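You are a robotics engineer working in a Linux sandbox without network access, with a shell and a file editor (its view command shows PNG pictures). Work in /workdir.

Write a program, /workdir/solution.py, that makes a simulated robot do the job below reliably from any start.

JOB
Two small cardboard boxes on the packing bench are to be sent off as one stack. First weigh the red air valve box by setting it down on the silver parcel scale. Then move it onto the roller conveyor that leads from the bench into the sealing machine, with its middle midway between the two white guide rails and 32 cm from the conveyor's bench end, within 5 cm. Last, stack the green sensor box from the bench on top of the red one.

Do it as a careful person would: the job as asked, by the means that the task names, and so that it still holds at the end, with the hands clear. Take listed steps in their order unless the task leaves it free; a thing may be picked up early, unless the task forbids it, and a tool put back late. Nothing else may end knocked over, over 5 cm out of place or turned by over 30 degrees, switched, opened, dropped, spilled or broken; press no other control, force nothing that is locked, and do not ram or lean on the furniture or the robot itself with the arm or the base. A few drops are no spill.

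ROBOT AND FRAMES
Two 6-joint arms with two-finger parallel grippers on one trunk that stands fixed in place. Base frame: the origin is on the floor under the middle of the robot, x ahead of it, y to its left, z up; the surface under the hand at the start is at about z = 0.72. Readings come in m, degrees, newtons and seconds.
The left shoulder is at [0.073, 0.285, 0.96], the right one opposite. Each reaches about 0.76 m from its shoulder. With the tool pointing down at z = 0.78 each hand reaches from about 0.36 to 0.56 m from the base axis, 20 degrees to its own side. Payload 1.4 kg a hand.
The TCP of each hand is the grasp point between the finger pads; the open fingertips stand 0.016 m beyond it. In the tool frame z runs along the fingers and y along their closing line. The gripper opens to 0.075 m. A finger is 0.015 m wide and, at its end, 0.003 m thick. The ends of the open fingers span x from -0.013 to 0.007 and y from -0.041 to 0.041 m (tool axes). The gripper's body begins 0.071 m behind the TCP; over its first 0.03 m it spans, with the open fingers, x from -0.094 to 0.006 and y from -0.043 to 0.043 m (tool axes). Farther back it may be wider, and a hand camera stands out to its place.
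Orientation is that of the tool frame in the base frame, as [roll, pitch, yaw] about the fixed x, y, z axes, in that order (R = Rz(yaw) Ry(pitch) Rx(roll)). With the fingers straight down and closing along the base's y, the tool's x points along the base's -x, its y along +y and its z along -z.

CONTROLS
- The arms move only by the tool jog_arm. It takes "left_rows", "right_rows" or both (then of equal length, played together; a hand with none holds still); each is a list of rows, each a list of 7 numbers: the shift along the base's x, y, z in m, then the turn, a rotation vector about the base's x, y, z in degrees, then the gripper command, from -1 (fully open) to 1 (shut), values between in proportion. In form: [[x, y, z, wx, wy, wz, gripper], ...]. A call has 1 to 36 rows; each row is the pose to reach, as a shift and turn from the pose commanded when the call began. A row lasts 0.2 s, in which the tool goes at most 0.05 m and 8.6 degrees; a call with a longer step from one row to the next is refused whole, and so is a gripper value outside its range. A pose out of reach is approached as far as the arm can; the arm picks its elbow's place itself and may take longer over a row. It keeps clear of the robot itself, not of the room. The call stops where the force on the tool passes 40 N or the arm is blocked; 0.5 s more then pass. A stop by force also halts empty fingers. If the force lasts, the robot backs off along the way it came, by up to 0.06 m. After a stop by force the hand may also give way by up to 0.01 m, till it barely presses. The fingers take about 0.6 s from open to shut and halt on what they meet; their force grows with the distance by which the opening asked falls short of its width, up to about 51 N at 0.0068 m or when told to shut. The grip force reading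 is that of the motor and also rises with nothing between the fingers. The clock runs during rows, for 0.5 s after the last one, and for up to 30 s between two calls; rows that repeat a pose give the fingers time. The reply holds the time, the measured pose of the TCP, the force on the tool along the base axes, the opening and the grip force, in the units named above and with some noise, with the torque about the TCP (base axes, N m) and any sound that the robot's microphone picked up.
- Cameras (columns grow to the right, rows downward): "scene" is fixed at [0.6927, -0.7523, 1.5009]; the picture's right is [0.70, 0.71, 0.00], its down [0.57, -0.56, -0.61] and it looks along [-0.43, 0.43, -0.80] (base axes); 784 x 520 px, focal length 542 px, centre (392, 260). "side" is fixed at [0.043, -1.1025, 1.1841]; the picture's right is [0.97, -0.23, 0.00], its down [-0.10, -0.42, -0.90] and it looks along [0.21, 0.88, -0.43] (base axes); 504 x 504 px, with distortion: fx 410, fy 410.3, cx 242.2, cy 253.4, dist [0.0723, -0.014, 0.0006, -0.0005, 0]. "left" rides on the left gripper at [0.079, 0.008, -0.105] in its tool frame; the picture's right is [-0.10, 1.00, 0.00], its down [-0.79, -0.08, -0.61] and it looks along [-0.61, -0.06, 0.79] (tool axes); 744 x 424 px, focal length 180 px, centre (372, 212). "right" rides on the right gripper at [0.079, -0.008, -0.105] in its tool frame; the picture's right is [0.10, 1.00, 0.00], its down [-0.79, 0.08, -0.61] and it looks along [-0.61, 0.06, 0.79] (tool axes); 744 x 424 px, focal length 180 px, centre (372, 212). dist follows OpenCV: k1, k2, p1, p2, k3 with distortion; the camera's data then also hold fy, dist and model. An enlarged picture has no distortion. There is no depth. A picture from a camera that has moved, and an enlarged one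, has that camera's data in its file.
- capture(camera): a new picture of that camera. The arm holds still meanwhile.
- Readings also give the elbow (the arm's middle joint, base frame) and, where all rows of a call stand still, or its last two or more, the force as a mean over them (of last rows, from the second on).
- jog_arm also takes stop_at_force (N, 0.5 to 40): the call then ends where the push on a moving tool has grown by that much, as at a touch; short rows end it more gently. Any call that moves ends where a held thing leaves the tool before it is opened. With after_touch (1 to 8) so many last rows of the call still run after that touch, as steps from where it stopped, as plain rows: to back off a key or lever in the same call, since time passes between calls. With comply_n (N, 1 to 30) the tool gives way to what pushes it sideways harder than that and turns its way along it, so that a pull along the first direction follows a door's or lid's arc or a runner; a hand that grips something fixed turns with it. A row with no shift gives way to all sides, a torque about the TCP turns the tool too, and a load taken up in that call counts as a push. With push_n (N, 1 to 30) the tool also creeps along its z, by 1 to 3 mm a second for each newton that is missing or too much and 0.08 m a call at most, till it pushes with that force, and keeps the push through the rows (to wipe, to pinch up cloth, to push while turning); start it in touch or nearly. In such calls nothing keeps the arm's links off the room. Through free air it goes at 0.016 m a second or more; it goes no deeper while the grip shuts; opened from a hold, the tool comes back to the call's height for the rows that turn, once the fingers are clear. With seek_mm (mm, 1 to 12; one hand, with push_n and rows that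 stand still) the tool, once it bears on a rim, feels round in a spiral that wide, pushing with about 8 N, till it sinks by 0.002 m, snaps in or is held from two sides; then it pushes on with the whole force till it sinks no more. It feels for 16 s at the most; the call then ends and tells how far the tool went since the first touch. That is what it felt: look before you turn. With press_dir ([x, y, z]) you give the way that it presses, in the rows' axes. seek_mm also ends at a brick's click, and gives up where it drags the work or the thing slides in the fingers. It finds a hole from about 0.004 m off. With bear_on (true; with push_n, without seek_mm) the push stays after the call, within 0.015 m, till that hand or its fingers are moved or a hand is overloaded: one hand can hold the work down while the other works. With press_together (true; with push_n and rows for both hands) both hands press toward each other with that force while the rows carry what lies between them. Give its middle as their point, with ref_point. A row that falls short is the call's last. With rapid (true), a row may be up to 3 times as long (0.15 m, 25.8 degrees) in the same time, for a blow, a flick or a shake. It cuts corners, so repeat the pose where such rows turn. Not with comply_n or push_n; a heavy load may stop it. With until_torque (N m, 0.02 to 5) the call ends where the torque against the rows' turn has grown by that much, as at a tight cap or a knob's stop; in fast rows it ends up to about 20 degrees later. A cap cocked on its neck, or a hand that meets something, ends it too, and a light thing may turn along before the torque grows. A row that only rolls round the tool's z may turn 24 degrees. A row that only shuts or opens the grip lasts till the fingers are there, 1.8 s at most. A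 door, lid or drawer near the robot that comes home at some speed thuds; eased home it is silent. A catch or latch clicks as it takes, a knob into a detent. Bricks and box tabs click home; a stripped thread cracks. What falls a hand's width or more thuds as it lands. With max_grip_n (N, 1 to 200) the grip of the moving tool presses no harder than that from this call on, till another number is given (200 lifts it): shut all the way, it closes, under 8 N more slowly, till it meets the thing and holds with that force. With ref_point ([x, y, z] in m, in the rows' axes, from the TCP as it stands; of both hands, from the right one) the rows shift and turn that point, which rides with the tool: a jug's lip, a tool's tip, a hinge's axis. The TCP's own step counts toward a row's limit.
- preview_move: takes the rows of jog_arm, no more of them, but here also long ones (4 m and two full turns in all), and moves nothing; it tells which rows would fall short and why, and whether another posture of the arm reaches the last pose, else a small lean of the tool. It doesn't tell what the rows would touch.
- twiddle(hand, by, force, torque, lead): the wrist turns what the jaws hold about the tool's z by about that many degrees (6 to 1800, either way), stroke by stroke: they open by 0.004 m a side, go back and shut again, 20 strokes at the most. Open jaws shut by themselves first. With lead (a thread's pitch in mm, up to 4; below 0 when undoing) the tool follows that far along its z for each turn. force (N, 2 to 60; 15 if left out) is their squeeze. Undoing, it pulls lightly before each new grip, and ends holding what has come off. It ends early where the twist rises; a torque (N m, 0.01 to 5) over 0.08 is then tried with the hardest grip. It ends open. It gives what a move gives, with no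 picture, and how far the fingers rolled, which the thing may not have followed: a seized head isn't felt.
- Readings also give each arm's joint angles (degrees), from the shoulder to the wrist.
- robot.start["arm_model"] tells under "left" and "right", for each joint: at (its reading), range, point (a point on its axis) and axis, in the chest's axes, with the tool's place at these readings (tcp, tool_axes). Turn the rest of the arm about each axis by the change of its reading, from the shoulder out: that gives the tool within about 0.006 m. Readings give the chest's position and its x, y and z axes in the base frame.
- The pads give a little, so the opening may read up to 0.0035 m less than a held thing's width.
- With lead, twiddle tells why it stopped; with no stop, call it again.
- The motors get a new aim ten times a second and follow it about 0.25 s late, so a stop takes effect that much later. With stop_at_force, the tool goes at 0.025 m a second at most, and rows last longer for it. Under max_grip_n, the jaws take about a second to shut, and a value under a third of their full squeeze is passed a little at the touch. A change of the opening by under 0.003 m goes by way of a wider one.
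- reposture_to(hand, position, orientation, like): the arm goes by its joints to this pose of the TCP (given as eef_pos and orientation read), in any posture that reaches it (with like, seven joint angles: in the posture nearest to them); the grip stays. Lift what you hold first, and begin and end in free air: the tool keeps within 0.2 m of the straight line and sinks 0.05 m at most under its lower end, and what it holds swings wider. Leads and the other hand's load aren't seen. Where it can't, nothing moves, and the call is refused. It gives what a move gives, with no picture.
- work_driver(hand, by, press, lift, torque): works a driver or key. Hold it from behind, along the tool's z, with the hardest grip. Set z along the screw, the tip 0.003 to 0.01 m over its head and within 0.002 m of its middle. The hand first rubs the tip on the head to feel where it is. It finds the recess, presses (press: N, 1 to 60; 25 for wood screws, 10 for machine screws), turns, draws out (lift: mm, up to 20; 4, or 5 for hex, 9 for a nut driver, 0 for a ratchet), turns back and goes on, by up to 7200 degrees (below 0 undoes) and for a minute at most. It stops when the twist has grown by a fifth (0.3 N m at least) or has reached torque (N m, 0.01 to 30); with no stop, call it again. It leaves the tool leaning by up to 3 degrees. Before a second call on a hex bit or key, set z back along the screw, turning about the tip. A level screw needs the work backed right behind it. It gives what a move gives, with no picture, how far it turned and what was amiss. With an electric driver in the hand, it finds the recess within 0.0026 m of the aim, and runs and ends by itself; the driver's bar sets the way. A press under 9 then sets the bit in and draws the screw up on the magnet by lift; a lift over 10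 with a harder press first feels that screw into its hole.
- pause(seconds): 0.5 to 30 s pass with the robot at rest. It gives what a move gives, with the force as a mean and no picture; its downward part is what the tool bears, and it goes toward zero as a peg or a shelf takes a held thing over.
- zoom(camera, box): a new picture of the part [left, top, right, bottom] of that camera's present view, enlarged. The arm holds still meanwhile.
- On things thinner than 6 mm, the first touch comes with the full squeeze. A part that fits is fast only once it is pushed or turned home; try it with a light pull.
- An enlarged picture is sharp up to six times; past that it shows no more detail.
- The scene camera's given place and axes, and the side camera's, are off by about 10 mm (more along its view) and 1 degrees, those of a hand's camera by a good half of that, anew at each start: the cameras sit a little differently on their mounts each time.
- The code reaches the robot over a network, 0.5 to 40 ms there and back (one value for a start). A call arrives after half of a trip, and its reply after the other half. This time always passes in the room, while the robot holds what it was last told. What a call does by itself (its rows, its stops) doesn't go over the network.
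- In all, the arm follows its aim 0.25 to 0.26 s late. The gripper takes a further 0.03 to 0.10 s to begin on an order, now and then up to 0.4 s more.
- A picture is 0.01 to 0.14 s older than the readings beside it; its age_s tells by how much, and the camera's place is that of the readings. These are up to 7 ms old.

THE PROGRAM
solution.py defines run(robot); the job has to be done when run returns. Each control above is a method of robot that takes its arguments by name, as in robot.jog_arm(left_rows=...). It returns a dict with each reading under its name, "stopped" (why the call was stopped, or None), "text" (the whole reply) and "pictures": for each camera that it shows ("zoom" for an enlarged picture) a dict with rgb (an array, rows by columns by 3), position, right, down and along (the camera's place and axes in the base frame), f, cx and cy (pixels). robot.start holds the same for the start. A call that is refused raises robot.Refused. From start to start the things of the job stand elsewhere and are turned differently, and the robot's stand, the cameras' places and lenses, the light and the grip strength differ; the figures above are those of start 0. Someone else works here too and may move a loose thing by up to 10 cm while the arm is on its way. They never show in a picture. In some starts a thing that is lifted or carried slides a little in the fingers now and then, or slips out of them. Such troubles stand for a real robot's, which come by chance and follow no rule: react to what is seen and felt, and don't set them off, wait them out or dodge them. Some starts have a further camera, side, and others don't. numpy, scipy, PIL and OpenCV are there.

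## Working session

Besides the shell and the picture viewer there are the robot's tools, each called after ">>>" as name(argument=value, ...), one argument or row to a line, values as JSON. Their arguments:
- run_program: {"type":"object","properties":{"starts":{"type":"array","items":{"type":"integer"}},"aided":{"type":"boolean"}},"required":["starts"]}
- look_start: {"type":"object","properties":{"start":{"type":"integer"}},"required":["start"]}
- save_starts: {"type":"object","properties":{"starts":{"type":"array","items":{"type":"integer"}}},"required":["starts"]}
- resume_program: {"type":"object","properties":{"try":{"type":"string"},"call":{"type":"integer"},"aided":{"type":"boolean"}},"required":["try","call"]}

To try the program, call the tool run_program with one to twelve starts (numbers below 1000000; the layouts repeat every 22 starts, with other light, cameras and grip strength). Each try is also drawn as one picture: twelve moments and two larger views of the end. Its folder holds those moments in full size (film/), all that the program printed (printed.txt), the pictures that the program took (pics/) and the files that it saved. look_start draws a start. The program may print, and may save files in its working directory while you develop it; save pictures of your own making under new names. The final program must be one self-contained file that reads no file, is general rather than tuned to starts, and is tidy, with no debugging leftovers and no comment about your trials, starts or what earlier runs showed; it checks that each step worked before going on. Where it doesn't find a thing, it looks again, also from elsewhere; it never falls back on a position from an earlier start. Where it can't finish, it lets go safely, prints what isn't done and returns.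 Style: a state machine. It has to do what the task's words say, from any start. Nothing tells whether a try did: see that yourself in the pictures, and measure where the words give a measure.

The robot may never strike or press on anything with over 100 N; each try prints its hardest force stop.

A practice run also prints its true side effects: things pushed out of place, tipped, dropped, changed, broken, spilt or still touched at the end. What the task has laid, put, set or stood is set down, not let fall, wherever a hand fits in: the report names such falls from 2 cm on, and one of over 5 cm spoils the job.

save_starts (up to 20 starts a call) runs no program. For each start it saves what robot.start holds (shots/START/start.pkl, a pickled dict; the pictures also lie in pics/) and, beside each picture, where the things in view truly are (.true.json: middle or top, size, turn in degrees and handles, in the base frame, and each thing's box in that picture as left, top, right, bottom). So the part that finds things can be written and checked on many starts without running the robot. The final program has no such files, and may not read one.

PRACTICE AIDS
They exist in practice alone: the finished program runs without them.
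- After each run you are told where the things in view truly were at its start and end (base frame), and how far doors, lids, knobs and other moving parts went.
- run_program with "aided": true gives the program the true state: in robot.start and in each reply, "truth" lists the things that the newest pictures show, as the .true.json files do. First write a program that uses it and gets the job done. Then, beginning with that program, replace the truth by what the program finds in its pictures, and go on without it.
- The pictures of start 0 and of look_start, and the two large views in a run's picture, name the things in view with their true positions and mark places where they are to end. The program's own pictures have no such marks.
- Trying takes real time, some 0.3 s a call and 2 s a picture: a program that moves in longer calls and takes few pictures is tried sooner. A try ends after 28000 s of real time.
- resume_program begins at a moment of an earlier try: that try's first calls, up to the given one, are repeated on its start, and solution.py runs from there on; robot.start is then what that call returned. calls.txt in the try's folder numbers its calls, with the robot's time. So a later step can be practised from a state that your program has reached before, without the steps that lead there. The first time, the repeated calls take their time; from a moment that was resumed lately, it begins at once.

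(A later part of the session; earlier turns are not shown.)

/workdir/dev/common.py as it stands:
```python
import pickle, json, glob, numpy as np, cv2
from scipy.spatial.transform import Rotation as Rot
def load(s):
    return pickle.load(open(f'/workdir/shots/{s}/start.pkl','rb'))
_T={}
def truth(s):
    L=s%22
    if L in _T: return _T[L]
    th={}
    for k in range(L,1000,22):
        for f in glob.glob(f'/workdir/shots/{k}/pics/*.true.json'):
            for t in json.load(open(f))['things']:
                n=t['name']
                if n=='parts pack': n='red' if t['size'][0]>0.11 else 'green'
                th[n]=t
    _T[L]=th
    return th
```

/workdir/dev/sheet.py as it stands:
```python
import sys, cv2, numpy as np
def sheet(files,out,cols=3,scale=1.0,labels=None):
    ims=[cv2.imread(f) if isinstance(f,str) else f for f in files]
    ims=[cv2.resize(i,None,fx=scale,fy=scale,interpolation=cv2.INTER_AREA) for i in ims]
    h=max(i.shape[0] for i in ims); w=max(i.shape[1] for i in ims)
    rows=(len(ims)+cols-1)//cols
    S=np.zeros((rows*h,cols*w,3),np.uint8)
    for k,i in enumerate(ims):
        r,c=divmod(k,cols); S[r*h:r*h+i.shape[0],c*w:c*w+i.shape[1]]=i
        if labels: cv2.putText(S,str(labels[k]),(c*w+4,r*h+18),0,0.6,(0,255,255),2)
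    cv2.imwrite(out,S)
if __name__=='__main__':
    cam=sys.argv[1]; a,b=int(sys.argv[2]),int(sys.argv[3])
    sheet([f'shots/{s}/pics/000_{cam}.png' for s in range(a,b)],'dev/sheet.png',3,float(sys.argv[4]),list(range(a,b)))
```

```bash
cd /workdir; cat > dev/kin.py <<'E'
import numpy as np
from scipy.spatial.transform import Rotation as Rot
def unit(v): v=np.asarray(v,float); return v/np.linalg.norm(v)
def rot(axis,deg): return Rot.from_rotvec(unit(axis)*np.radians(deg)).as_matrix()
class Kin:
    def __init__(s,start,hand):
        m=start['arm_model'][hand]; idx=[0,1,3,4,5,6]
        c=np.array(start['chest position'])
        s.at=np.array(m['at'])[idx]; s.rng=np.array(m['range'])[idx]
        s.pt=np.array(m['point'])[idx]+c; s.ax=np.array([unit(m['axis'][i]) for i in idx])
        s.tcp=np.array(m['tcp'])+c; s.R=np.array(m['tool_axes']).T
    def fk(s,q):
        R=np.eye(3); t=np.zeros(3); pts=[]; axs=[]
        for i in range(6):
            pts.append(R@s.pt[i]+t); axs.append(R@s.ax[i])
            Ri=rot(s.ax[i],q[i]-s.at[i]); t=t+R@(s.pt[i]-Ri@s.pt[i]); R=R@Ri
        return R@s.tcp+t,R@s.R,np.array(pts),np.array(axs)
E
python3 - <<'E'
import sys; sys.path.insert(0,'dev')
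from common import *; from kin import *
np.set_printoptions(precision=4,suppress=True,linewidth=200)
for s in (0,3,7):
  d=load(s)
  for h in ('right','left'):
    k=Kin(d,h)
    p,R,pts,axs=k.fk([0,0,90,90,90,0]); print(s,h,p); 
    if s==0: print(R); print(pts); print(axs)
    else: print(pts.ravel())
E
```

```text
0 right [ 0.2808 -0.3     1.0436]
[[-1.      0.     -0.0001]
 [ 0.      1.      0.    ]
 [ 0.0001  0.     -1.    ]]
[[ 0.0598 -0.3     0.919 ]
 [ 0.0798 -0.2999  0.9599]
 [ 0.0798 -0.3     1.2239]
 [ 0.3249 -0.3     1.2839]
 [ 0.3643 -0.3     1.2099]
 [ 0.3248 -0.3     1.1746]]
[[ 0.      0.      1.    ]
 [ 0.0001  1.      0.    ]
 [ 0.0001  1.      0.    ]
 [ 0.0001  1.      0.    ]
 [-1.      0.0001  0.0001]
 [-0.0001  0.     -1.    ]]
0 left [0.2808 0.2999 1.0436]
[[-1.      0.     -0.0001]
 [ 0.      1.     -0.    ]
 [ 0.     -0.     -1.    ]]
[[0.0598 0.3    0.919 ]
 [0.0798 0.3    0.9599]
 [0.0798 0.2999 1.2239]
 [0.3248 0.3    1.2839]
 [0.3643 0.3    1.2098]
 [0.3248 0.3    1.1746]]
[[ 0.      0.     -1.    ]
 [ 0.0001  1.      0.    ]
 [ 0.0001  1.      0.    ]
 [ 0.0001  1.     -0.    ]
 [ 1.     -0.0001 -0.0001]
 [ 0.0001  0.      1.    ]]
3 right [ 0.2812 -0.3     1.0438]
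[ 0.0602 -0.2999  0.9191  0.0802 -0.2999  0.96    0.0802 -0.2999  1.224   0.3252 -0.2999  1.2841  0.3647 -0.2999  1.21    0.3252 -0.2999  1.1748]
3 left [0.2812 0.3001 1.0437]
[0.0602 0.3001 0.9191 0.0802 0.3001 0.96   0.0802 0.3001 1.224  0.3252 0.3001 1.284  0.3647 0.3001 1.21   0.3252 0.3002 1.1747]
7 right [ 0.2811 -0.3002  1.0437]
[ 0.0601 -0.3002  0.9191  0.0801 -0.3002  0.96    0.0801 -0.3001  1.2241  0.3251 -0.3002  1.284   0.3646 -0.3002  1.21    0.3251 -0.3002  1.1747]
7 left [0.2812 0.2998 1.0437]
[0.0601 0.2998 0.9191 0.0801 0.2997 0.96   0.0802 0.2998 1.224  0.3252 0.2998 1.284  0.3647 0.2998 1.21   0.3252 0.2998 1.1747]
```

```bash
cd /workdir; cat >> dev/kin.py <<'E'
def ik(hand,p,R):
    """joint angles (deg) and reach slack"""
    sg=1 if hand=='right' else -1
    base=np.array([0.06,-0.3*sg,0.96])
    W=p-R@np.array([0.044,0,0.1663])-base
    az=np.arctan2(W[1],W[0]); e=np.array([np.cos(az),np.sin(az),0]); n=np.array([-e[1],e[0],0])
    z=R[:,2]; zn=z@n; zp=unit(z-zn*n)
    pitch=np.arctan2(zp@e,-zp[2])
    J=W-0.074*zp
    r=J@e-0.02; h=J[2]; D=np.hypot(r,h)
    L1,L2,b=0.264,0.25224,np.arctan2(0.06,0.245)
    c=(D*D-L1*L1-L2*L2)/(2*L1*L2)
    bend=np.arccos(np.clip(c,-1,1))
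    q2=np.arctan2(r,h)-np.arctan2(L2*np.sin(bend),L1+L2*np.cos(bend))
    q3=bend+b
    q4=np.pi-pitch-q2-q3
    q5=np.pi/2+sg*np.arcsin(zn)
    a=np.cross(zp,n)   # joint 5 axis, inward
    x=R[:,0]; q6=np.arctan2(np.cross(a,x)@z,a@x)
    if a@e>0 and abs(pitch)<np.pi/2: a=-a; q6=np.arctan2(np.cross(a,x)@z,a@x)
    return np.degrees([sg*az,q2,q3,q4,q5,sg*q6]),L1+L2-D
def tool(yaw,pitch=0,roll=0):
    # yaw: direction of -x tool (away from camera); pitch leans fingers along that direction
    return rot([0,0,1],yaw)@rot([1,0,0],roll)@rot([0,1,0],-pitch)@np.diag([-1.,1,-1])
E
python3 - <<'E'
import sys; sys.path.insert(0,'dev')
from common import *; from kin import *
np.set_printoptions(precision=3,suppress=True,linewidth=200)
d=load(0)
for h in ('right','left'):
    k=Kin(d,h)
    for q in ([10,20,80,60,70,30],[-40,50,40,20,120,-80]):
        p,R,_,_=k.fk(q); print(h,q,ik(h,p,R))
def ok(h,p,R):
    q,sl=ik(h,p,R)
    lo=np.array([-148,-88,2,-88,2,-118]);hi=np.array([173,118,175,88,178,118])
    return sl>0.012 and (q>lo+4).all() and (q<hi-4).all()
for s in range(22):
    T=truth(s); out=f'{s:2d} '
    for name,c,yaw,z in (('red',T['red']['centre'],T['red']['yaw'],0.752),('grn',T['green']['centre'],T['green']['yaw'],0.747),('pan',T['parcel scale pan']['top'],None,0.77),('goal',T['infeed conveyor']['top'],T['infeed conveyor']['yaw']+90,0.75)):
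        out+=' | '+name
        for h in ('right','left'):
            best=None
            for y in ([yaw,yaw+180] if yaw is not None else range(0,360,15)):
                for pit in range(-40,71,5):
                    for roll in range(-40,41,5):
                        cost=abs(pit)+5*abs(roll)
                        if best and cost>=best[0]: continue
                        if ok(h,np.array([c[0],c[1],z]),tool(y,pit,roll)): best=(cost,pit,roll)
            out+=f' {h[0]}:'+(f'{best[1]:3d},{best[2]:3d}' if best else '   -   ')
    print(out)
E
```

```text
right [10, 20, 80, 60, 70, 30] (array([ 10.004,  19.949,  80.098,  59.958, 110.   ,  30.006]), np.float64(0.08406557973300927))
right [-40, 50, 40, 20, 120, -80] (array([-40.018,  49.924,  40.16 ,  19.921,  60.013, -80.009]), np.float64(0.01363170865616703))
left [10, 20, 80, 60, 70, 30] (array([ 10.008,  19.951,  80.078,  59.974, 110.001,  30.005]), np.float64(0.08401798914406955))
left [-40, 50, 40, 20, 120, -80] (array([-40.006,  49.907,  40.207,  19.89 ,  60.01 , -80.002]), np.float64(0.013679643055775847))
 0  | red r:  0,  0 l:  0, 40 | grn r:  0, 10 l:   -    | pan r:  0,  0 l:   -    | goal r:  0,  0 l:   -   
 1  | red r:  0,  0 l:-25, 25 | grn r:  0,  0 l:   -    | pan r:  0,  0 l:   -    | goal r:  0,  0 l:   -   
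 2  | red r:  0,  0 l:   -    | grn r: 65,-10 l:   -    | pan r:  0,  0 l:   -    | goal r:  0,  0 l:   -   
 3  | red r:  0, 20 l:  0,  0 | grn r:   -    l:  0,  0 | pan r: 45,  0 l: 30,  0 | goal r:  0,  0 l:   -   
 4  | red r:  0,  0 l: 65,  0 | grn r:  5,  0 l:   -    | pan r:  0,  0 l:   -    | goal r:  0,  0 l:   -   
 5  | red r:  0,-20 l:  0,  0 | grn r:   -    l:  0,  0 | pan r:   -    l:  0,  0 | goal r:  0,  0 l: 60,  0
 6  | red r:  0,  0 l:   -    | grn r: 30,  0 l:-10,-30 | pan r:  0,  0 l:   -    | goal r:  0,  0 l:   -   
 7  | red r:  0,  0 l: 40,  0 | grn r:  0,  0 l:-10, 35 | pan r:  0,  0 l:   -    | goal r:  0,  0 l:   -   
 8  | red r:  0,  0 l:   -    | grn r: 15,  0 l:   -    | pan r:  0,  0 l:   -    | goal r:  0,  0 l:   -   
 9  | red r:  0,  0 l:   -    | grn r: -5, 25 l:   -    | pan r:  0,  0 l:   -    | goal r:  0,  0 l:   -   
10  | red r:  0,  0 l: 60,  0 | grn r: 30,  0 l:   -    | pan r:  0,  0 l:   -    | goal r:  0,  0 l:   -   
11  | red r:  0,  0 l: 35,  0 | grn r:  0,  0 l:   -    | pan r:  0,  0 l:   -    | goal r:  0,  0 l:   -   
12  | red r:  0,  0 l: 60,  0 | grn r:  0,-30 l:   -    | pan r:  0,  0 l:   -    | goal r:  0,  0 l:   -   
13  | red r: 25, 20 l:  0,  0 | grn r:   -    l:  5,  0 | pan r: 65,  0 l: 50,  0 | goal r:  0,  0 l:   -   
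14  | red r:  0,  0 l: 45,  0 | grn r:  0, 15 l:   -    | pan r:  0,  0 l:   -    | goal r:  0,  0 l:   -   
15  | red r:  0,  0 l: 50,  0 | grn r:  0, 20 l:   -    | pan r:  0,  0 l:   -    | goal r:  0,  0 l:   -   
16  | red r:  0, 20 l:  0,  0 | grn r: 60,  0 l:  0,  0 | pan r: 40,  0 l: 40,  0 | goal r:  0,  0 l:   -   
17  | red r:  0,  0 l: 50,  0 | grn r: 20,  0 l:   -    | pan r:  0,  0 l:   -    | goal r:  0,  0 l:   -   
18  | red r:  0,  0 l: 55,  0 | grn r: 20,  0 l: 35,  0 | pan r:  0,  0 l:   -    | goal r:  0,  0 l:   -   
19  | red r:  0,  0 l:   -    | grn r: 10,  0 l:   -    | pan r: 25,  0 l:   -    | goal r:  0,  0 l:   -   
20  | red r: 65,  0 l:  0,  0 | grn r:   -    l:  0,  0 | pan r:   -    l:  0,  0 | goal r:  0,  0 l: 60,  0
21  | red r:  0,  0 l:-35,-10 | grn r: 45,  0 l:   -    | pan r:  0,  0 l:   -    | goal r:  0,  0 l:   -   
```

```bash
cd /workdir; sed -i 's|q5=np.pi/2+sg\*np.arcsin(zn)|q5=np.pi/2-sg*np.arcsin(zn)|' dev/kin.py; cat > solution.py <<'E'
import numpy as np, pickle, time
from scipy.spatial.transform import Rotation as Rot
def unit(v): v=np.asarray(v,float); return v/np.linalg.norm(v)
def rot(axis,deg): return Rot.from_rotvec(unit(axis)*np.radians(deg)).as_matrix()
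def tool(yaw,pitch=0,roll=0):
    return rot([0,0,1],yaw)@rot([1,0,0],roll)@rot([0,1,0],-pitch)@np.diag([-1.,1,-1])
def run(robot):
    np.set_printoptions(precision=4,suppress=True,linewidth=200)
    log=[]; st={'r':robot.start}
    h='right'
    def rec(tag,r):
        log.append((tag,r)); return r
    def pose():
        r=st['r']; return np.array(r[h+'_eef_pos']),Rot.from_euler('xyz',r[h+'_orientation'],degrees=True).as_matrix()
    def go(p,R,g=-1,it=2):
        for k in range(it):
            p0,R0=pose(); dp=np.array(p)-p0; w=Rot.from_matrix(R@R0.T).as_rotvec(degrees=True)
            n=int(max(1,np.ceil(np.linalg.norm(dp)/0.03),np.ceil(np.linalg.norm(w)/7)))
            rows=[[*(dp*(i+1)/n),*(w*(i+1)/n),g] for i in range(n)]
            t=time.time()
            r=robot.jog_arm(**{h+'_rows':[[float(x) for x in q] for q in rows]}); st['r']=r
            p1,R1=pose()
            print('go',k,n,'err',(p1-p)*1000,Rot.from_matrix(R1@R.T).as_rotvec(degrees=True),r['stopped'],r[h+'_wrist_force'],list(r.get('pictures',{})),round(time.time()-t,2))
        return r
    rec('start',robot.start)
    T=robot.start['truth']; print(T)
    T=T['things'] if isinstance(T,dict) else T
    red=[t for t in T if t['name']=='parts pack' and t['size'][0]>0.1][0]
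    grn=[t for t in T if t['name']=='parts pack' and t['size'][0]<0.1][0]
    for t in (red,grn):
        b=t['box']; r=rec('zs',robot.zoom(camera='scene',box=[b[0]-15,b[1]-15,b[2]+15,b[3]+15]))
    print(r['text']); print({k:v for k,v in r['pictures']['zoom'].items() if k!='rgb'},r['pictures']['zoom']['rgb'].shape, r.keys())
    c=np.array(red['centre'])
    r=go([c[0],c[1],0.88],tool(red['yaw'])); print(r['text']); print(r.keys())
    for dz,yaw,pit in ((0.88,0,0),(0.82,0,0),(0.82,0,30),(0.84,70,0),(0.84,-70,0)):
        go([c[0],c[1],dz],tool(red['yaw']+yaw,pit))
        t=time.time()
        rec('cap',robot.capture(camera=h)); t1=time.time()
        r=rec('zoom',robot.zoom(camera=h,box=[232,72,512,312])); print(t1-t,time.time()-t1,r['clock'])
        rec('scene',robot.capture(camera='scene'))
    pickle.dump(log,open('log.pkl','wb'))
E
```

```text
(no output)
```

>>> run_program(
  starts=[0],
  aided=true,
)

```text
start 0: the program crashed; ended at 0 s after 0 calls; force stops 0; side effects: none; picture: runs/003_start0/film.png
truly, at the start (base frame, m): parts pack middle [0.392, -0.288, 0.747], turned 16.0 degrees; parcel scale pan top [0.462, -0.533, 0.74], turned 90.0 degrees; infeed conveyor top [0.025, -0.536, 0.72], turned 90.0 degrees; parts pack middle [0.614, -0.358, 0.742], turned -100.0 degrees; first infeed roller middle [0.308, -0.568, 0.698], turned to 0.0 degrees (shut 0.0, open 360.0); second infeed roller middle [0.247, -0.568, 0.698], turned to 0.0 degrees (shut 0.0, open 360.0); parcel scale middle [0.48, -0.533, 0.731], turned 90.0 degrees; measuring jug middle [0.45, 0.18, 0.794], turned 70.0 degrees; third infeed roller middle [0.185, -0.568, 0.698], turned to 0.0 degrees (shut 0.0, open 360.0); fourth infeed roller middle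 [0.124, -0.568, 0.698], turned to 0.0 degrees (shut 0.0, open 360.0); parcel scale tare button middle [0.566, -0.478, 0.741], slid to -0.0 (shut 0.0, open 0.002); fifth infeed roller middle [0.062, -0.568, 0.698], turned to 0.0 degrees (shut 0.0, open 360.0); sixth infeed roller middle [0.001, -0.568, 0.698], turned to 0.0 degrees (shut 0.0, open 360.0)
truly, at the end (base frame, m): parts pack middle [0.392, -0.288, 0.747], turned 16.0 degrees; parcel scale pan top [0.462, -0.533, 0.74], turned 90.0 degrees; infeed conveyor top [0.025, -0.536, 0.72], turned 90.0 degrees; parts pack middle [0.614, -0.358, 0.742], turned -100.0 degrees; first infeed roller middle [0.308, -0.568, 0.698], turned to 0.0 degrees (shut 0.0, open 360.0); second infeed roller middle [0.247, -0.568, 0.698], turned to 0.0 degrees (shut 0.0, open 360.0); parcel scale middle [0.48, -0.533, 0.731], turned 90.0 degrees; measuring jug middle [0.45, 0.18, 0.794], turned 70.0 degrees; third infeed roller middle [0.185, -0.568, 0.698], turned to 0.0 degrees (shut 0.0, open 360.0); fourth infeed roller middle [0.124, -0.568, 0.698], turned to 0.0 degrees (shut 0.0, open 360.0); parcel scale tare button middle [0.566, -0.478, 0.741], slid to -0.0 (shut 0.0, open 0.002); fifth infeed roller middle [0.062, -0.568, 0.698], turned to 0.0 degrees (shut 0.0, open 360.0); sixth infeed roller middle [0.001, -0.568, 0.698], turned to 0.0 degrees (shut 0.0, open 360.0)
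truly, parts that move: first infeed roller turns from 0 (shut) to 360 (open) degrees: 0 at the start, 0 to 0 on the way, 0 at the end; second infeed roller turns from 0 (shut) to 360 (open) degrees: 0 at the start, 0 to 0 on the way, 0 at the end; third infeed roller turns from 0 (shut) to 360 (open) degrees: 0 at the start, 0 to 0 on the way, 0 at the end; fourth infeed roller turns from 0 (shut) to 360 (open) degrees: 0 at the start, 0 to 0 on the way, 0 at the end; parcel scale tare button slides from 0 (shut) to 2 (open) mm: -0 at the start, -0 to -0 on the way, -0 at the end; fifth infeed roller turns from 0 (shut) to 360 (open) degrees: 0 at the start, 0 to 0 on the way, 0 at the end; sixth infeed roller turns from 0 (shut) to 360 (open) degrees: 0 at the start, 0 to 0 on the way, 0 at the end
{'name': 'parts pack', 'centre': [0.392, -0.288, 0.747], 'size': [0.13, 0.06, 0.05], 'yaw': 16.0, 'tilt': 0, 'foot_top_z': [0.722, 0.772]}, {'name': 'parcel scale pan', 'top': [0.462, -0.533, 0.74], 'size': [0.146, 0.14], 'yaw': 90.0}, {'name': 'infeed conveyor', 'top': [0.025, -0.536, 0.72], 'size': [0.12, 0.14], 'yaw': 90.0}, {'name': 'parts pack', 'centre': [0.614, -0.358, 0.742], 'size': [0.09, 0.055, 0.04], 'yaw': -100.0, 'tilt': 0, 'foot_top_z': [0.722, 0.762]}, {'name': 'first infeed roller', 'centre': [0.308, -0.568, 0.698], 'moves': 'turns', 'axis': [0.0, -1.0, 0.0], 'pivot': [0.308, -0.536, 0.698], 'now': 0.0, 'shut_open': [0.0, 360.0]}, {'name': 'second infeed roller', 'centre': [0.247, -0.568, 0.698], 'moves': 'turns', 'axis': [0.0, -1.0, 0.0], 'pivot': [0.247, -0.536, 0.698], 'now': 0.0, 'shut_open': [0.0, 360.0]}, {'name': 'parcel scale', 'centre': [0.48, -0.533, 0.731], 'size': [0.17, 0.22, 0.018], 'yaw': 90.0, 'tilt': 0, 'foot_top_z': [0.722, 0.74]}, {'name':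 'measuring jug', 'centre': [0.45, 0.18, 0.794], 'size': [0.173, 0.12, 0.145], 'yaw': 70.0, 'tilt': 0, 'foot_top_z': [0.722, 0.867], 'handles': [[0.477, 0.256, 0.802]]}, {'name': 'third infeed roller', 'centre': [0.185, -0.568, 0.698], 'moves': 'turns', 'axis': [0.0, -1.0, 0.0], 'pivot': [0.185, -0.536, 0.698], 'now': 0.0, 'shut_open': [0.0, 360.0]}, {'name': 'fourth infeed roller', 'centre': [0.124, -0.568, 0.698], 'moves': 'turns', 'axis': [0.0, -1.0, 0.0], 'pivot': [0.124, -0.536, 0.698], 'now': 0.0, 'shut_open': [0.0, 360.0]}, {'name': 'parcel scale tare button', 'centre': [0.566, -0.478, 0.741], 'handles': [[0.566, -0.478, 0.743]], 'moves': 'slides', 'axis': [0.0, 0.0, -1.0], 'now': -0.0, 'shut_open': [0.0, 0.002]}, {'name': 'fifth infeed roller', 'centre': [0.062, -0.568, 0.698], 'moves': 'turns', 'axis': [0.0, -1.0, 0.0], 'pivot': [0.062, -0.536, 0.698], 'now': 0.0, 'shut_open': [0.0, 360.0]}, {'name': 'sixth infeed roller', 'centre': [0.001, -0.568, 0.698], 'moves': 'turns', 'axis': [0.0, -1.0, 0.0], 'pivot': [0.001, -0.536, 0.698], 'now': 0.0, 'shut_open': [0.0, 360.0]}]
Traceback (most recent call last):
  File "solution.py", line 31, in run
    b=t['box']; r=rec('zs',robot.zoom(camera='scene',box=[b[0]-15,b[1]-15,b[2]+15,b[3]+15]))
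      ~^^^^^^^
KeyError: 'box'
```

```bash
cd /workdir; python3 - <<'E'
s=open('solution.py').read()
s=s.replace("print(T)\n","\n").replace("b=t['box']; r=rec('zs',robot.zoom(camera='scene',box=[b[0]-15,b[1]-15,b[2]+15,b[3]+15]))",
"P=robot.start['pictures']['scene']; d=np.array(t['centre'])-P['position']; u=P['cx']+P['f']*(d@P['right'])/(d@P['along']); v=P['cy']+P['f']*(d@P['down'])/(d@P['along']); r=rec('zs',robot.zoom(camera='scene',box=[int(u-75),int(v-60),int(u+75),int(v+60)]))")
open('solution.py','w').write(s)
E
```

```text
(no output)
```

>>> run_program(
  starts=[0],
  aided=true,
)

```text
start 0: the program crashed; ended at 4 s after 8 calls; force stops 0; side effects: none; picture: runs/004_start0/film.png
truly, at the start (base frame, m): parts pack middle [0.392, -0.288, 0.747], turned 16.0 degrees; parcel scale pan top [0.462, -0.533, 0.74], turned 90.0 degrees; infeed conveyor top [0.025, -0.536, 0.72], turned 90.0 degrees; parts pack middle [0.614, -0.358, 0.742], turned -100.0 degrees; first infeed roller middle [0.308, -0.568, 0.698], turned to 0.0 degrees (shut 0.0, open 360.0); second infeed roller middle [0.247, -0.568, 0.698], turned to 0.0 degrees (shut 0.0, open 360.0); parcel scale middle [0.48, -0.533, 0.731], turned 90.0 degrees; measuring jug middle [0.45, 0.18, 0.794], turned 70.0 degrees; third infeed roller middle [0.185, -0.568, 0.698], turned to 0.0 degrees (shut 0.0, open 360.0); fourth infeed roller middle [0.124, -0.568, 0.698], turned to 0.0 degrees (shut 0.0, open 360.0); parcel scale tare button middle [0.566, -0.478, 0.741], slid to -0.0 (shut 0.0, open 0.002); fifth infeed roller middle [0.062, -0.568, 0.698], turned to 0.0 degrees (shut 0.0, open 360.0); sixth infeed roller middle [0.001, -0.568, 0.698], turned to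 0.0 degrees (shut 0.0, open 360.0)
truly, at the end (base frame, m): parts pack middle [0.392, -0.288, 0.747], turned 16.0 degrees; parcel scale pan top [0.462, -0.533, 0.74], turned 90.0 degrees; infeed conveyor top [0.025, -0.536, 0.72], turned 90.0 degrees; parts pack middle [0.614, -0.358, 0.742], turned -100.0 degrees; parcel scale tare button middle [0.566, -0.478, 0.741], slid to -0.0 (shut 0.0, open 0.002); parcel scale middle [0.48, -0.533, 0.731], turned 90.0 degrees; measuring jug middle [0.45, 0.18, 0.794], turned 70.0 degrees; first infeed roller middle [0.308, -0.568, 0.698], turned to 0.0 degrees (shut 0.0, open 360.0); second infeed roller middle [0.247, -0.568, 0.698], turned to 0.0 degrees (shut 0.0, open 360.0); third infeed roller middle [0.185, -0.568, 0.698], turned to 0.0 degrees (shut 0.0, open 360.0); fourth infeed roller middle [0.124, -0.568, 0.698], turned to 0.0 degrees (shut 0.0, open 360.0); sealed parcel middle [0.75, -0.53, 0.772], turned 93.0 degrees
truly, parts that move: first infeed roller turns from 0 (shut) to 360 (open) degrees: 0 at the start, 0 to 0 on the way, 0 at the end; second infeed roller turns from 0 (shut) to 360 (open) degrees: 0 at the start, 0 to 0 on the way, 0 at the end; third infeed roller turns from 0 (shut) to 360 (open) degrees: 0 at the start, 0 to 0 on the way, 0 at the end; fourth infeed roller turns from 0 (shut) to 360 (open) degrees: 0 at the start, 0 to 0 on the way, 0 at the end; parcel scale tare button slides from 0 (shut) to 2 (open) mm: -0 at the start, -0 to -0 on the way, -0 at the end; fifth infeed roller turns from 0 (shut) to 360 (open) degrees: 0 at the start, 0 to 0 on the way, 0 at the end; sixth infeed roller turns from 0 (shut) to 360 (open) degrees: 0 at the start, 0 to 0 on the way, 0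 at the end
4.33 times; it has an f, cx and cy of its own
{'position': array([ 0.6927, -0.7523,  1.5009]), 'right': array([0.7041, 0.7101, 0.    ]), 'down': array([ 0.5653, -0.5606, -0.6051]), 'along': array([-0.4297,  0.426 , -0.7962]), 'f': 2348.0, 'cx': -258.0, 'cy': -303.3, 'age_s': 0.023} (520, 784, 3) dict_keys(['stopped', 'text', '4.33 times; it has an f, cx and cy of its own', 'truth', 'pictures'])
go 0 7 err [-2.4  0.5  2.1] [ 0.0962  0.0275 -0.1   ] None [-7.3, -0.4, -0.6] [] 1.73
go 1 1 err [1.5 0.7 0.1] [ 0.0962  0.0275 -0.1   ] None [-4.9, -0.3, -0.3] [] 0.75
clock: 2.9
left_eef_pos: [0.2721, -0.0081, 0.9603]
left_orientation: [-179.6, 0.0, 179.8]
left_wrist_force: [0.0, -0.7, 0.3]
left_torque: [0.01, 0.0, -0.04]
left_opening: 0.0751
left_grip_force: 0.1
left_joint angles: [50.2, 28.8, 0.0, 72.9, 77.9, 89.7, 50.0]
left_elbow: [0.154, 0.1868, 1.1909]
right_eef_pos: [0.3935, -0.2873, 0.8801]
right_orientation: [179.9, 0.0, -164.1]
right_wrist_force: [-4.9, -0.3, -0.3]
right_torque: [0.03, 0.02, -0.01]
right_opening: 0.0751
right_grip_force: 0.0
right_joint angles: [3.7, 26.1, 0.0, 95.3, 58.6, 89.9, -12.2]
right_elbow: [0.1958, -0.2911, 1.197]
right joints allow a turn about the tool's z of: [130.0, -110.0]
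chest position: [-0.0002, 0.0, 0.9599]
chest axes: [[1.0, 0.0, 0.0], [0.0, 1.0, 0.0], [0.0, 0.0, 1.0]]
dict_keys(['stopped', 'text', 'clock', 'left_eef_pos', 'left_orientation', 'left_wrist_force', 'left_torque', 'left_opening', 'left_grip_force', 'left_joint angles', 'left_elbow', 'right_eef_pos', 'right_orientation', 'right_wrist_force', 'right_torque', 'right_opening', 'right_grip_force', 'right_joint angles', 'right_elbow', "right joints allow a turn about the tool's z of", 'chest position', 'chest axes', 'truth', 'pictures'])
go 0 1 err [1.9 0.3 0.2] [ 0.1236 -0.0688 -0.1999] None [2.3, 0.1, 1.0] [] 0.87
go 1 1 err [-1.1 -0.6 -3.1] [-0.3025  0.3294  0.0007] None [3.5, -0.3, -0.5] [] 0.67
Traceback (most recent call last):
  File "solution.py", line 39, in run
    r=rec('zoom',robot.zoom(camera=h,box=[232,72,512,312])); print(t1-t,time.time()-t1,r['clock'])
                                                                                       ~^^^^^^^^^
KeyError: 'clock'
```

```bash
cd /workdir; sed -i "s/,r\['clock'\])/)/" solution.py; ls -R runs/004_start0; cat runs/004_start0/calls.txt
```

```text
runs/004_start0:
calls.txt
film
film.png
pics
printed.txt
solution.py

runs/004_start0/film:
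00_0s.png
01_0s.png
02_0s.png
03_0s.png
04_0s.png
05_0s.png
06_4s.png
07_4s.png
08_4s.png
09_4s.png
10_4s.png
11_4s.png

runs/004_start0/pics:
000_left.json
000_left.png
000_right.json
000_right.png
000_scene.json
000_scene.png
000_side.json
000_side.png
001_zoom.json
001_zoom.png
002_zoom.json
002_zoom.png
007_right.json
007_right.png
008_zoom.json
008_zoom.png
1 0.1 s zoom
2 0.1 s zoom
3 2.1 s jog_arm
4 2.9 s jog_arm
5 3.6 s jog_arm
6 4.4 s jog_arm
7 4.4 s capture
8 4.4 s zoom
```

>>> run_program(
  starts=[0],
  aided=true,
)

```text
start 0: the program ran to its end; ended at 18 s after 29 calls; force stops 0; side effects: none; picture: runs/005_start0/film.png
truly, at the start (base frame, m): parts pack middle [0.392, -0.288, 0.747], turned 16.0 degrees; parcel scale pan top [0.462, -0.533, 0.74], turned 90.0 degrees; infeed conveyor top [0.025, -0.536, 0.72], turned 90.0 degrees; parts pack middle [0.614, -0.358, 0.742], turned -100.0 degrees; first infeed roller middle [0.308, -0.568, 0.698], turned to 0.0 degrees (shut 0.0, open 360.0); second infeed roller middle [0.247, -0.568, 0.698], turned to 0.0 degrees (shut 0.0, open 360.0); parcel scale middle [0.48, -0.533, 0.731], turned 90.0 degrees; measuring jug middle [0.45, 0.18, 0.794], turned 70.0 degrees; third infeed roller middle [0.185, -0.568, 0.698], turned to 0.0 degrees (shut 0.0, open 360.0); fourth infeed roller middle [0.124, -0.568, 0.698], turned to 0.0 degrees (shut 0.0, open 360.0); parcel scale tare button middle [0.566, -0.478, 0.741], slid to -0.0 (shut 0.0, open 0.002); fifth infeed roller middle [0.062, -0.568, 0.698], turned to 0.0 degrees (shut 0.0, open 360.0); sixth infeed roller middle [0.001, -0.568, 0.698], turned to 0.0 degrees (shut 0.0, open 360.0)
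truly, at the end (base frame, m): parts pack middle [0.392, -0.288, 0.747], turned 16.0 degrees; parcel scale pan top [0.462, -0.533, 0.74], turned 90.0 degrees; infeed conveyor top [0.025, -0.536, 0.72], turned 90.0 degrees; parts pack middle [0.614, -0.358, 0.742], turned -100.0 degrees; parcel scale tare button middle [0.566, -0.478, 0.741], slid to -0.0 (shut 0.0, open 0.002); parcel scale middle [0.48, -0.533, 0.731], turned 90.0 degrees; measuring jug middle [0.45, 0.18, 0.794], turned 70.0 degrees; first infeed roller middle [0.308, -0.568, 0.698], turned to 0.0 degrees (shut 0.0, open 360.0); second infeed roller middle [0.247, -0.568, 0.698], turned to 0.0 degrees (shut 0.0, open 360.0); third infeed roller middle [0.185, -0.568, 0.698], turned to 0.0 degrees (shut 0.0, open 360.0); fourth infeed roller middle [0.124, -0.568, 0.698], turned to 0.0 degrees (shut 0.0, open 360.0); sealed parcel middle [0.75, -0.53, 0.772], turned 93.0 degrees
truly, parts that move: first infeed roller turns from 0 (shut) to 360 (open) degrees: 0 at the start, 0 to 0 on the way, 0 at the end; second infeed roller turns from 0 (shut) to 360 (open) degrees: 0 at the start, 0 to 0 on the way, 0 at the end; third infeed roller turns from 0 (shut) to 360 (open) degrees: 0 at the start, 0 to 0 on the way, 0 at the end; fourth infeed roller turns from 0 (shut) to 360 (open) degrees: 0 at the start, 0 to 0 on the way, 0 at the end; parcel scale tare button slides from 0 (shut) to 2 (open) mm: -0 at the start, -0 to -0 on the way, -0 at the end; fifth infeed roller turns from 0 (shut) to 360 (open) degrees: 0 at the start, 0 to 0 on the way, 0 at the end; sixth infeed roller turns from 0 (shut) to 360 (open) degrees: 0 at the start, 0 to 0 on the way, 0 at the end
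ge_s': 0.033} (520, 784, 3) dict_keys(['stopped', 'text', '4.33 times; it has an f, cx and cy of its own', 'truth', 'pictures'])
go 0 7 err [-2.7 -0.3  3.1] [ 0.316  -0.0132  0.1003] None [0.0, -0.2, 0.7] [] 2.2
go 1 1 err [ 0.1 -0.1 -1.2] [-0.2067  0.3568  0.1003] None [-2.5, 0.4, -1.2] [] 0.82
clock: 2.8
left_eef_pos: [0.2721, -0.0081, 0.9603]
left_orientation: [-179.6, 0.0, 179.8]
left_wrist_force: [0.2, -1.0, 0.5]
left_torque: [0.01, -0.01, -0.04]
left_opening: 0.0751
left_grip_force: 0.1
left_joint angles: [50.2, 28.8, 0.0, 72.9, 77.9, 89.7, 50.0]
left_elbow: [0.154, 0.1868, 1.1909]
right_eef_pos: [0.3921, -0.2881, 0.8788]
right_orientation: [-179.9, -0.4, -163.9]
right_wrist_force: [-2.5, 0.4, -1.2]
right_torque: [0.03, -0.03, -0.01]
right_opening: 0.0751
right_grip_force: 0.0
right_joint angles: [3.8, 26.2, 0.0, 95.6, 58.6, 90.2, -12.4]
right_elbow: [0.196, -0.2911, 1.1969]
right joints allow a turn about the tool's z of: [130.0, -110.0]
chest position: [-0.0002, 0.0, 0.9599]
chest axes: [[1.0, 0.0, 0.0], [0.0, 1.0, 0.0], [0.0, 0.0, 1.0]]
dict_keys(['stopped', 'text', 'clock', 'left_eef_pos', 'left_orientation', 'left_wrist_force', 'left_torque', 'left_opening', 'left_grip_force', 'left_joint angles', 'left_elbow', 'right_eef_pos', 'right_orientation', 'right_wrist_force', 'right_torque', 'right_opening', 'right_grip_force', 'right_joint angles', 'right_elbow', "right joints allow a turn about the tool's z of", 'chest position', 'chest axes', 'truth', 'pictures'])
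go 0 1 err [ 1.6 -0.1 -1.2] [-0.1924 -0.0546 -0.3   ] None [2.1, -0.2, 0.6] [] 0.83
go 1 1 err [ 0.9  0.3 -1.6] [-0.  -0.   0.1] None [3.6, -1.0, 1.0] [] 0.6
1.2650933265686035 1.111776351928711
go 0 2 err [3.4 1.4 6.8] [ 0.0558 -0.9203 -0.0016] None [0.8, -0.6, 2.5] [] 0.99
go 1 1 err [-0.7  0.1 -0.6] [-0.  -0.  -0.1] None [-0.3, 0.4, 0.7] [] 0.82
1.1681537628173828 0.783621072769165
go 0 5 err [-3.  -1.7 -7.3] [-0.217   1.394  -0.0021] None [4.5, 0.7, -1.6] [] 1.81
go 1 1 err [-0.4 -1.2  0.5] [-0.1386 -0.1441  0.0998] None [6.7, 0.2, -0.7] [] 0.82
1.439391851425171 1.0668573379516602
go 0 11 err [-1.7  1.3  2.5] [ 0.7979 -0.0586 -0.4   ] None [-6.8, -1.3, 1.1] [] 2.63
go 1 1 err [-0.3  0.4  1.3] [ 0.399  -0.0289 -0.3   ] None [-3.6, -0.5, 0.2] [] 0.72
1.2437973022460938 0.9153046607971191
go 0 20 err [ 1.8  1.  -5.9] [0.3837 0.6579 1.1018] None [5.3, -0.5, -0.5] [] 3.77
go 1 1 err [2.6 0.2 0.4] [ 0.1985 -0.1029  0.0998] None [3.8, -0.6, -1.0] [] 0.8
1.7105188369750977 0.8464360237121582
```

```bash
cd /workdir; ls runs/005_start0 runs/005_start0/pics | tr '\n' ' '; python3 - <<'E'
import sys,glob; sys.path.insert(0,'dev')
from sheet import sheet
f=sorted(glob.glob('runs/005_start0/pics/0*.png'))
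f=[x for x in f if '000_' not in x and 'scene' not in x]
sheet(f,'dev/s1.png',3,0.8,[x.split('/')[-1] for x in f])
E
```

```text
runs/005_start0: calls.txt film film.png log.pkl pics printed.txt solution.py  runs/005_start0/pics: 000_left.json 000_left.png 000_right.json 000_right.png 000_scene.json 000_scene.png 000_side.json 000_side.png 001_zoom.json 001_zoom.png 002_zoom.json 002_zoom.png 007_right.json 007_right.png 008_zoom.json 008_zoom.png 009_scene.json 009_scene.png 012_right.json 012_right.png 013_zoom.json 013_zoom.png 014_scene.json 014_scene.png 017_right.json 017_right.png 018_zoom.json 018_zoom.png 019_scene.json 019_scene.png 022_right.json 022_right.png 023_zoom.json 023_zoom.png 024_scene.json 024_scene.png 028_right.json 028_right.png 029_zoom.json 029_zoom.png 030_scene.json 030_scene.png 
```

View /workdir/dev/s1.png

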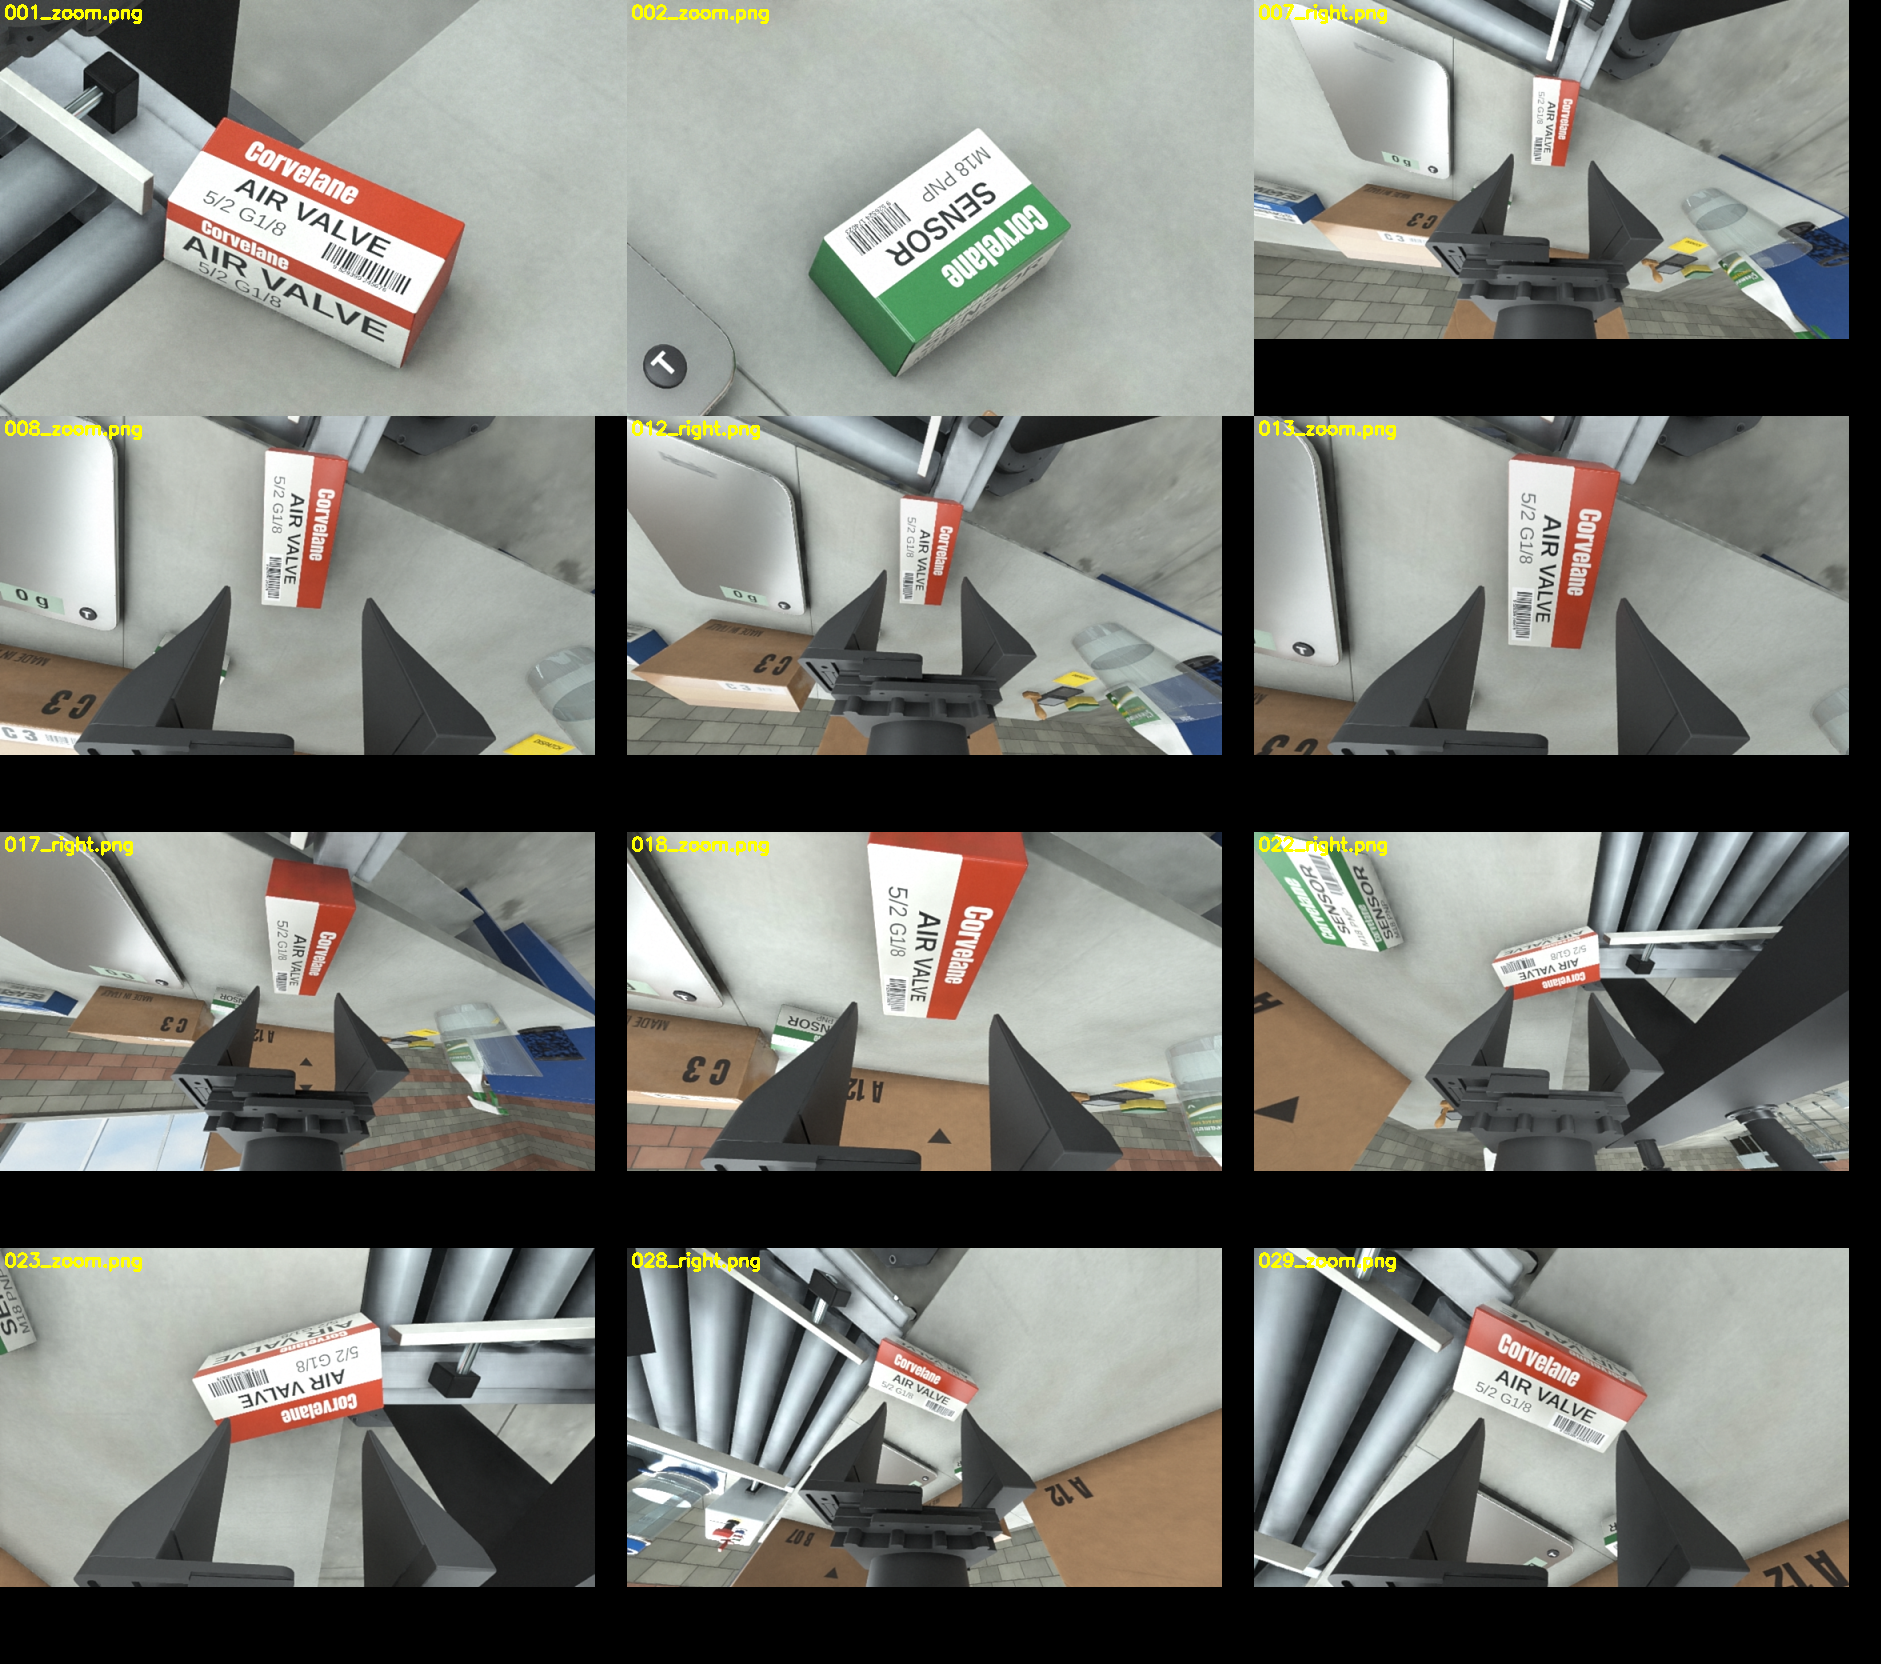

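```bash
cd /workdir; cat > dev/probe.py <<'E'
import sys; sys.path.insert(0,'dev')
from common import *; from kin import *
from scipy.optimize import least_squares
np.set_printoptions(precision=3,suppress=True,linewidth=200)
log=pickle.load(open('runs/005_start0/log.pkl','rb'))
z=log[1][1]['pictures']['zoom']['rgb']; z2=log[2][1]['pictures']['zoom']['rgb']
def rect(img,quad,w,h):
    H=cv2.getPerspectiveTransform(np.float32([[0,0],[w,0],[w,h],[0,h]]),np.float32(quad)/0.8)
    return cv2.warpPerspective(img,H,(w,h),flags=cv2.WARP_INVERSE_MAP|cv2.INTER_LINEAR)
a=rect(z,[[223,117],[464,222],[416,316],[167,203]],650,300)
b=rect(z,[[167,203],[416,316],[401,367],[164,259]],650,250)
c=rect(z2,[[1071-627,226],[914-627,343],[823-627,241],[979-627,128]],450,275)
for n,i,sg in (('redtop',a,1),('redside',b,1),('greentop',c,-1)):
    d=sg*(i[...,0].astype(float)-i[...,1]); p=np.median(d[:,-100:-20],axis=1); print(n,(p>p.max()/2).mean())
tips=log[4][1]['pictures']['zoom']['rgb'] if 'zoom' in log[4][1]['pictures'] else None
print([ (t,list(r['pictures'])) for t,r in log[:8]])
S=np.zeros((850,1400,3),np.uint8); S[:300,:650]=a; S[300:550,:650]=b; S[560:835,:450]=c
t=[r for tg,r in log if tg=='zoom'][0]['pictures']['zoom']; print({k:v for k,v in t.items() if k in('f','cx','cy')})
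S[:680,660:1400]=cv2.resize(t['rgb'][190:360,200:385],None,fx=4,fy=4,interpolation=cv2.INTER_CUBIC)
cv2.imwrite('dev/s1.png',S[...,::-1])
E
python3 dev/probe.py
```

```text
redtop 0.4066666666666667
redside 0.284
greentop 0.43272727272727274
[('start', ['scene', 'right', 'left', 'side']), ('zs', ['zoom']), ('zs', ['zoom']), ('cap', ['right']), ('zoom', ['zoom']), ('scene', ['scene']), ('cap', ['right']), ('zoom', ['zoom'])]
{'f': 317.7, 'cx': 372.0, 'cy': 247.3}
```

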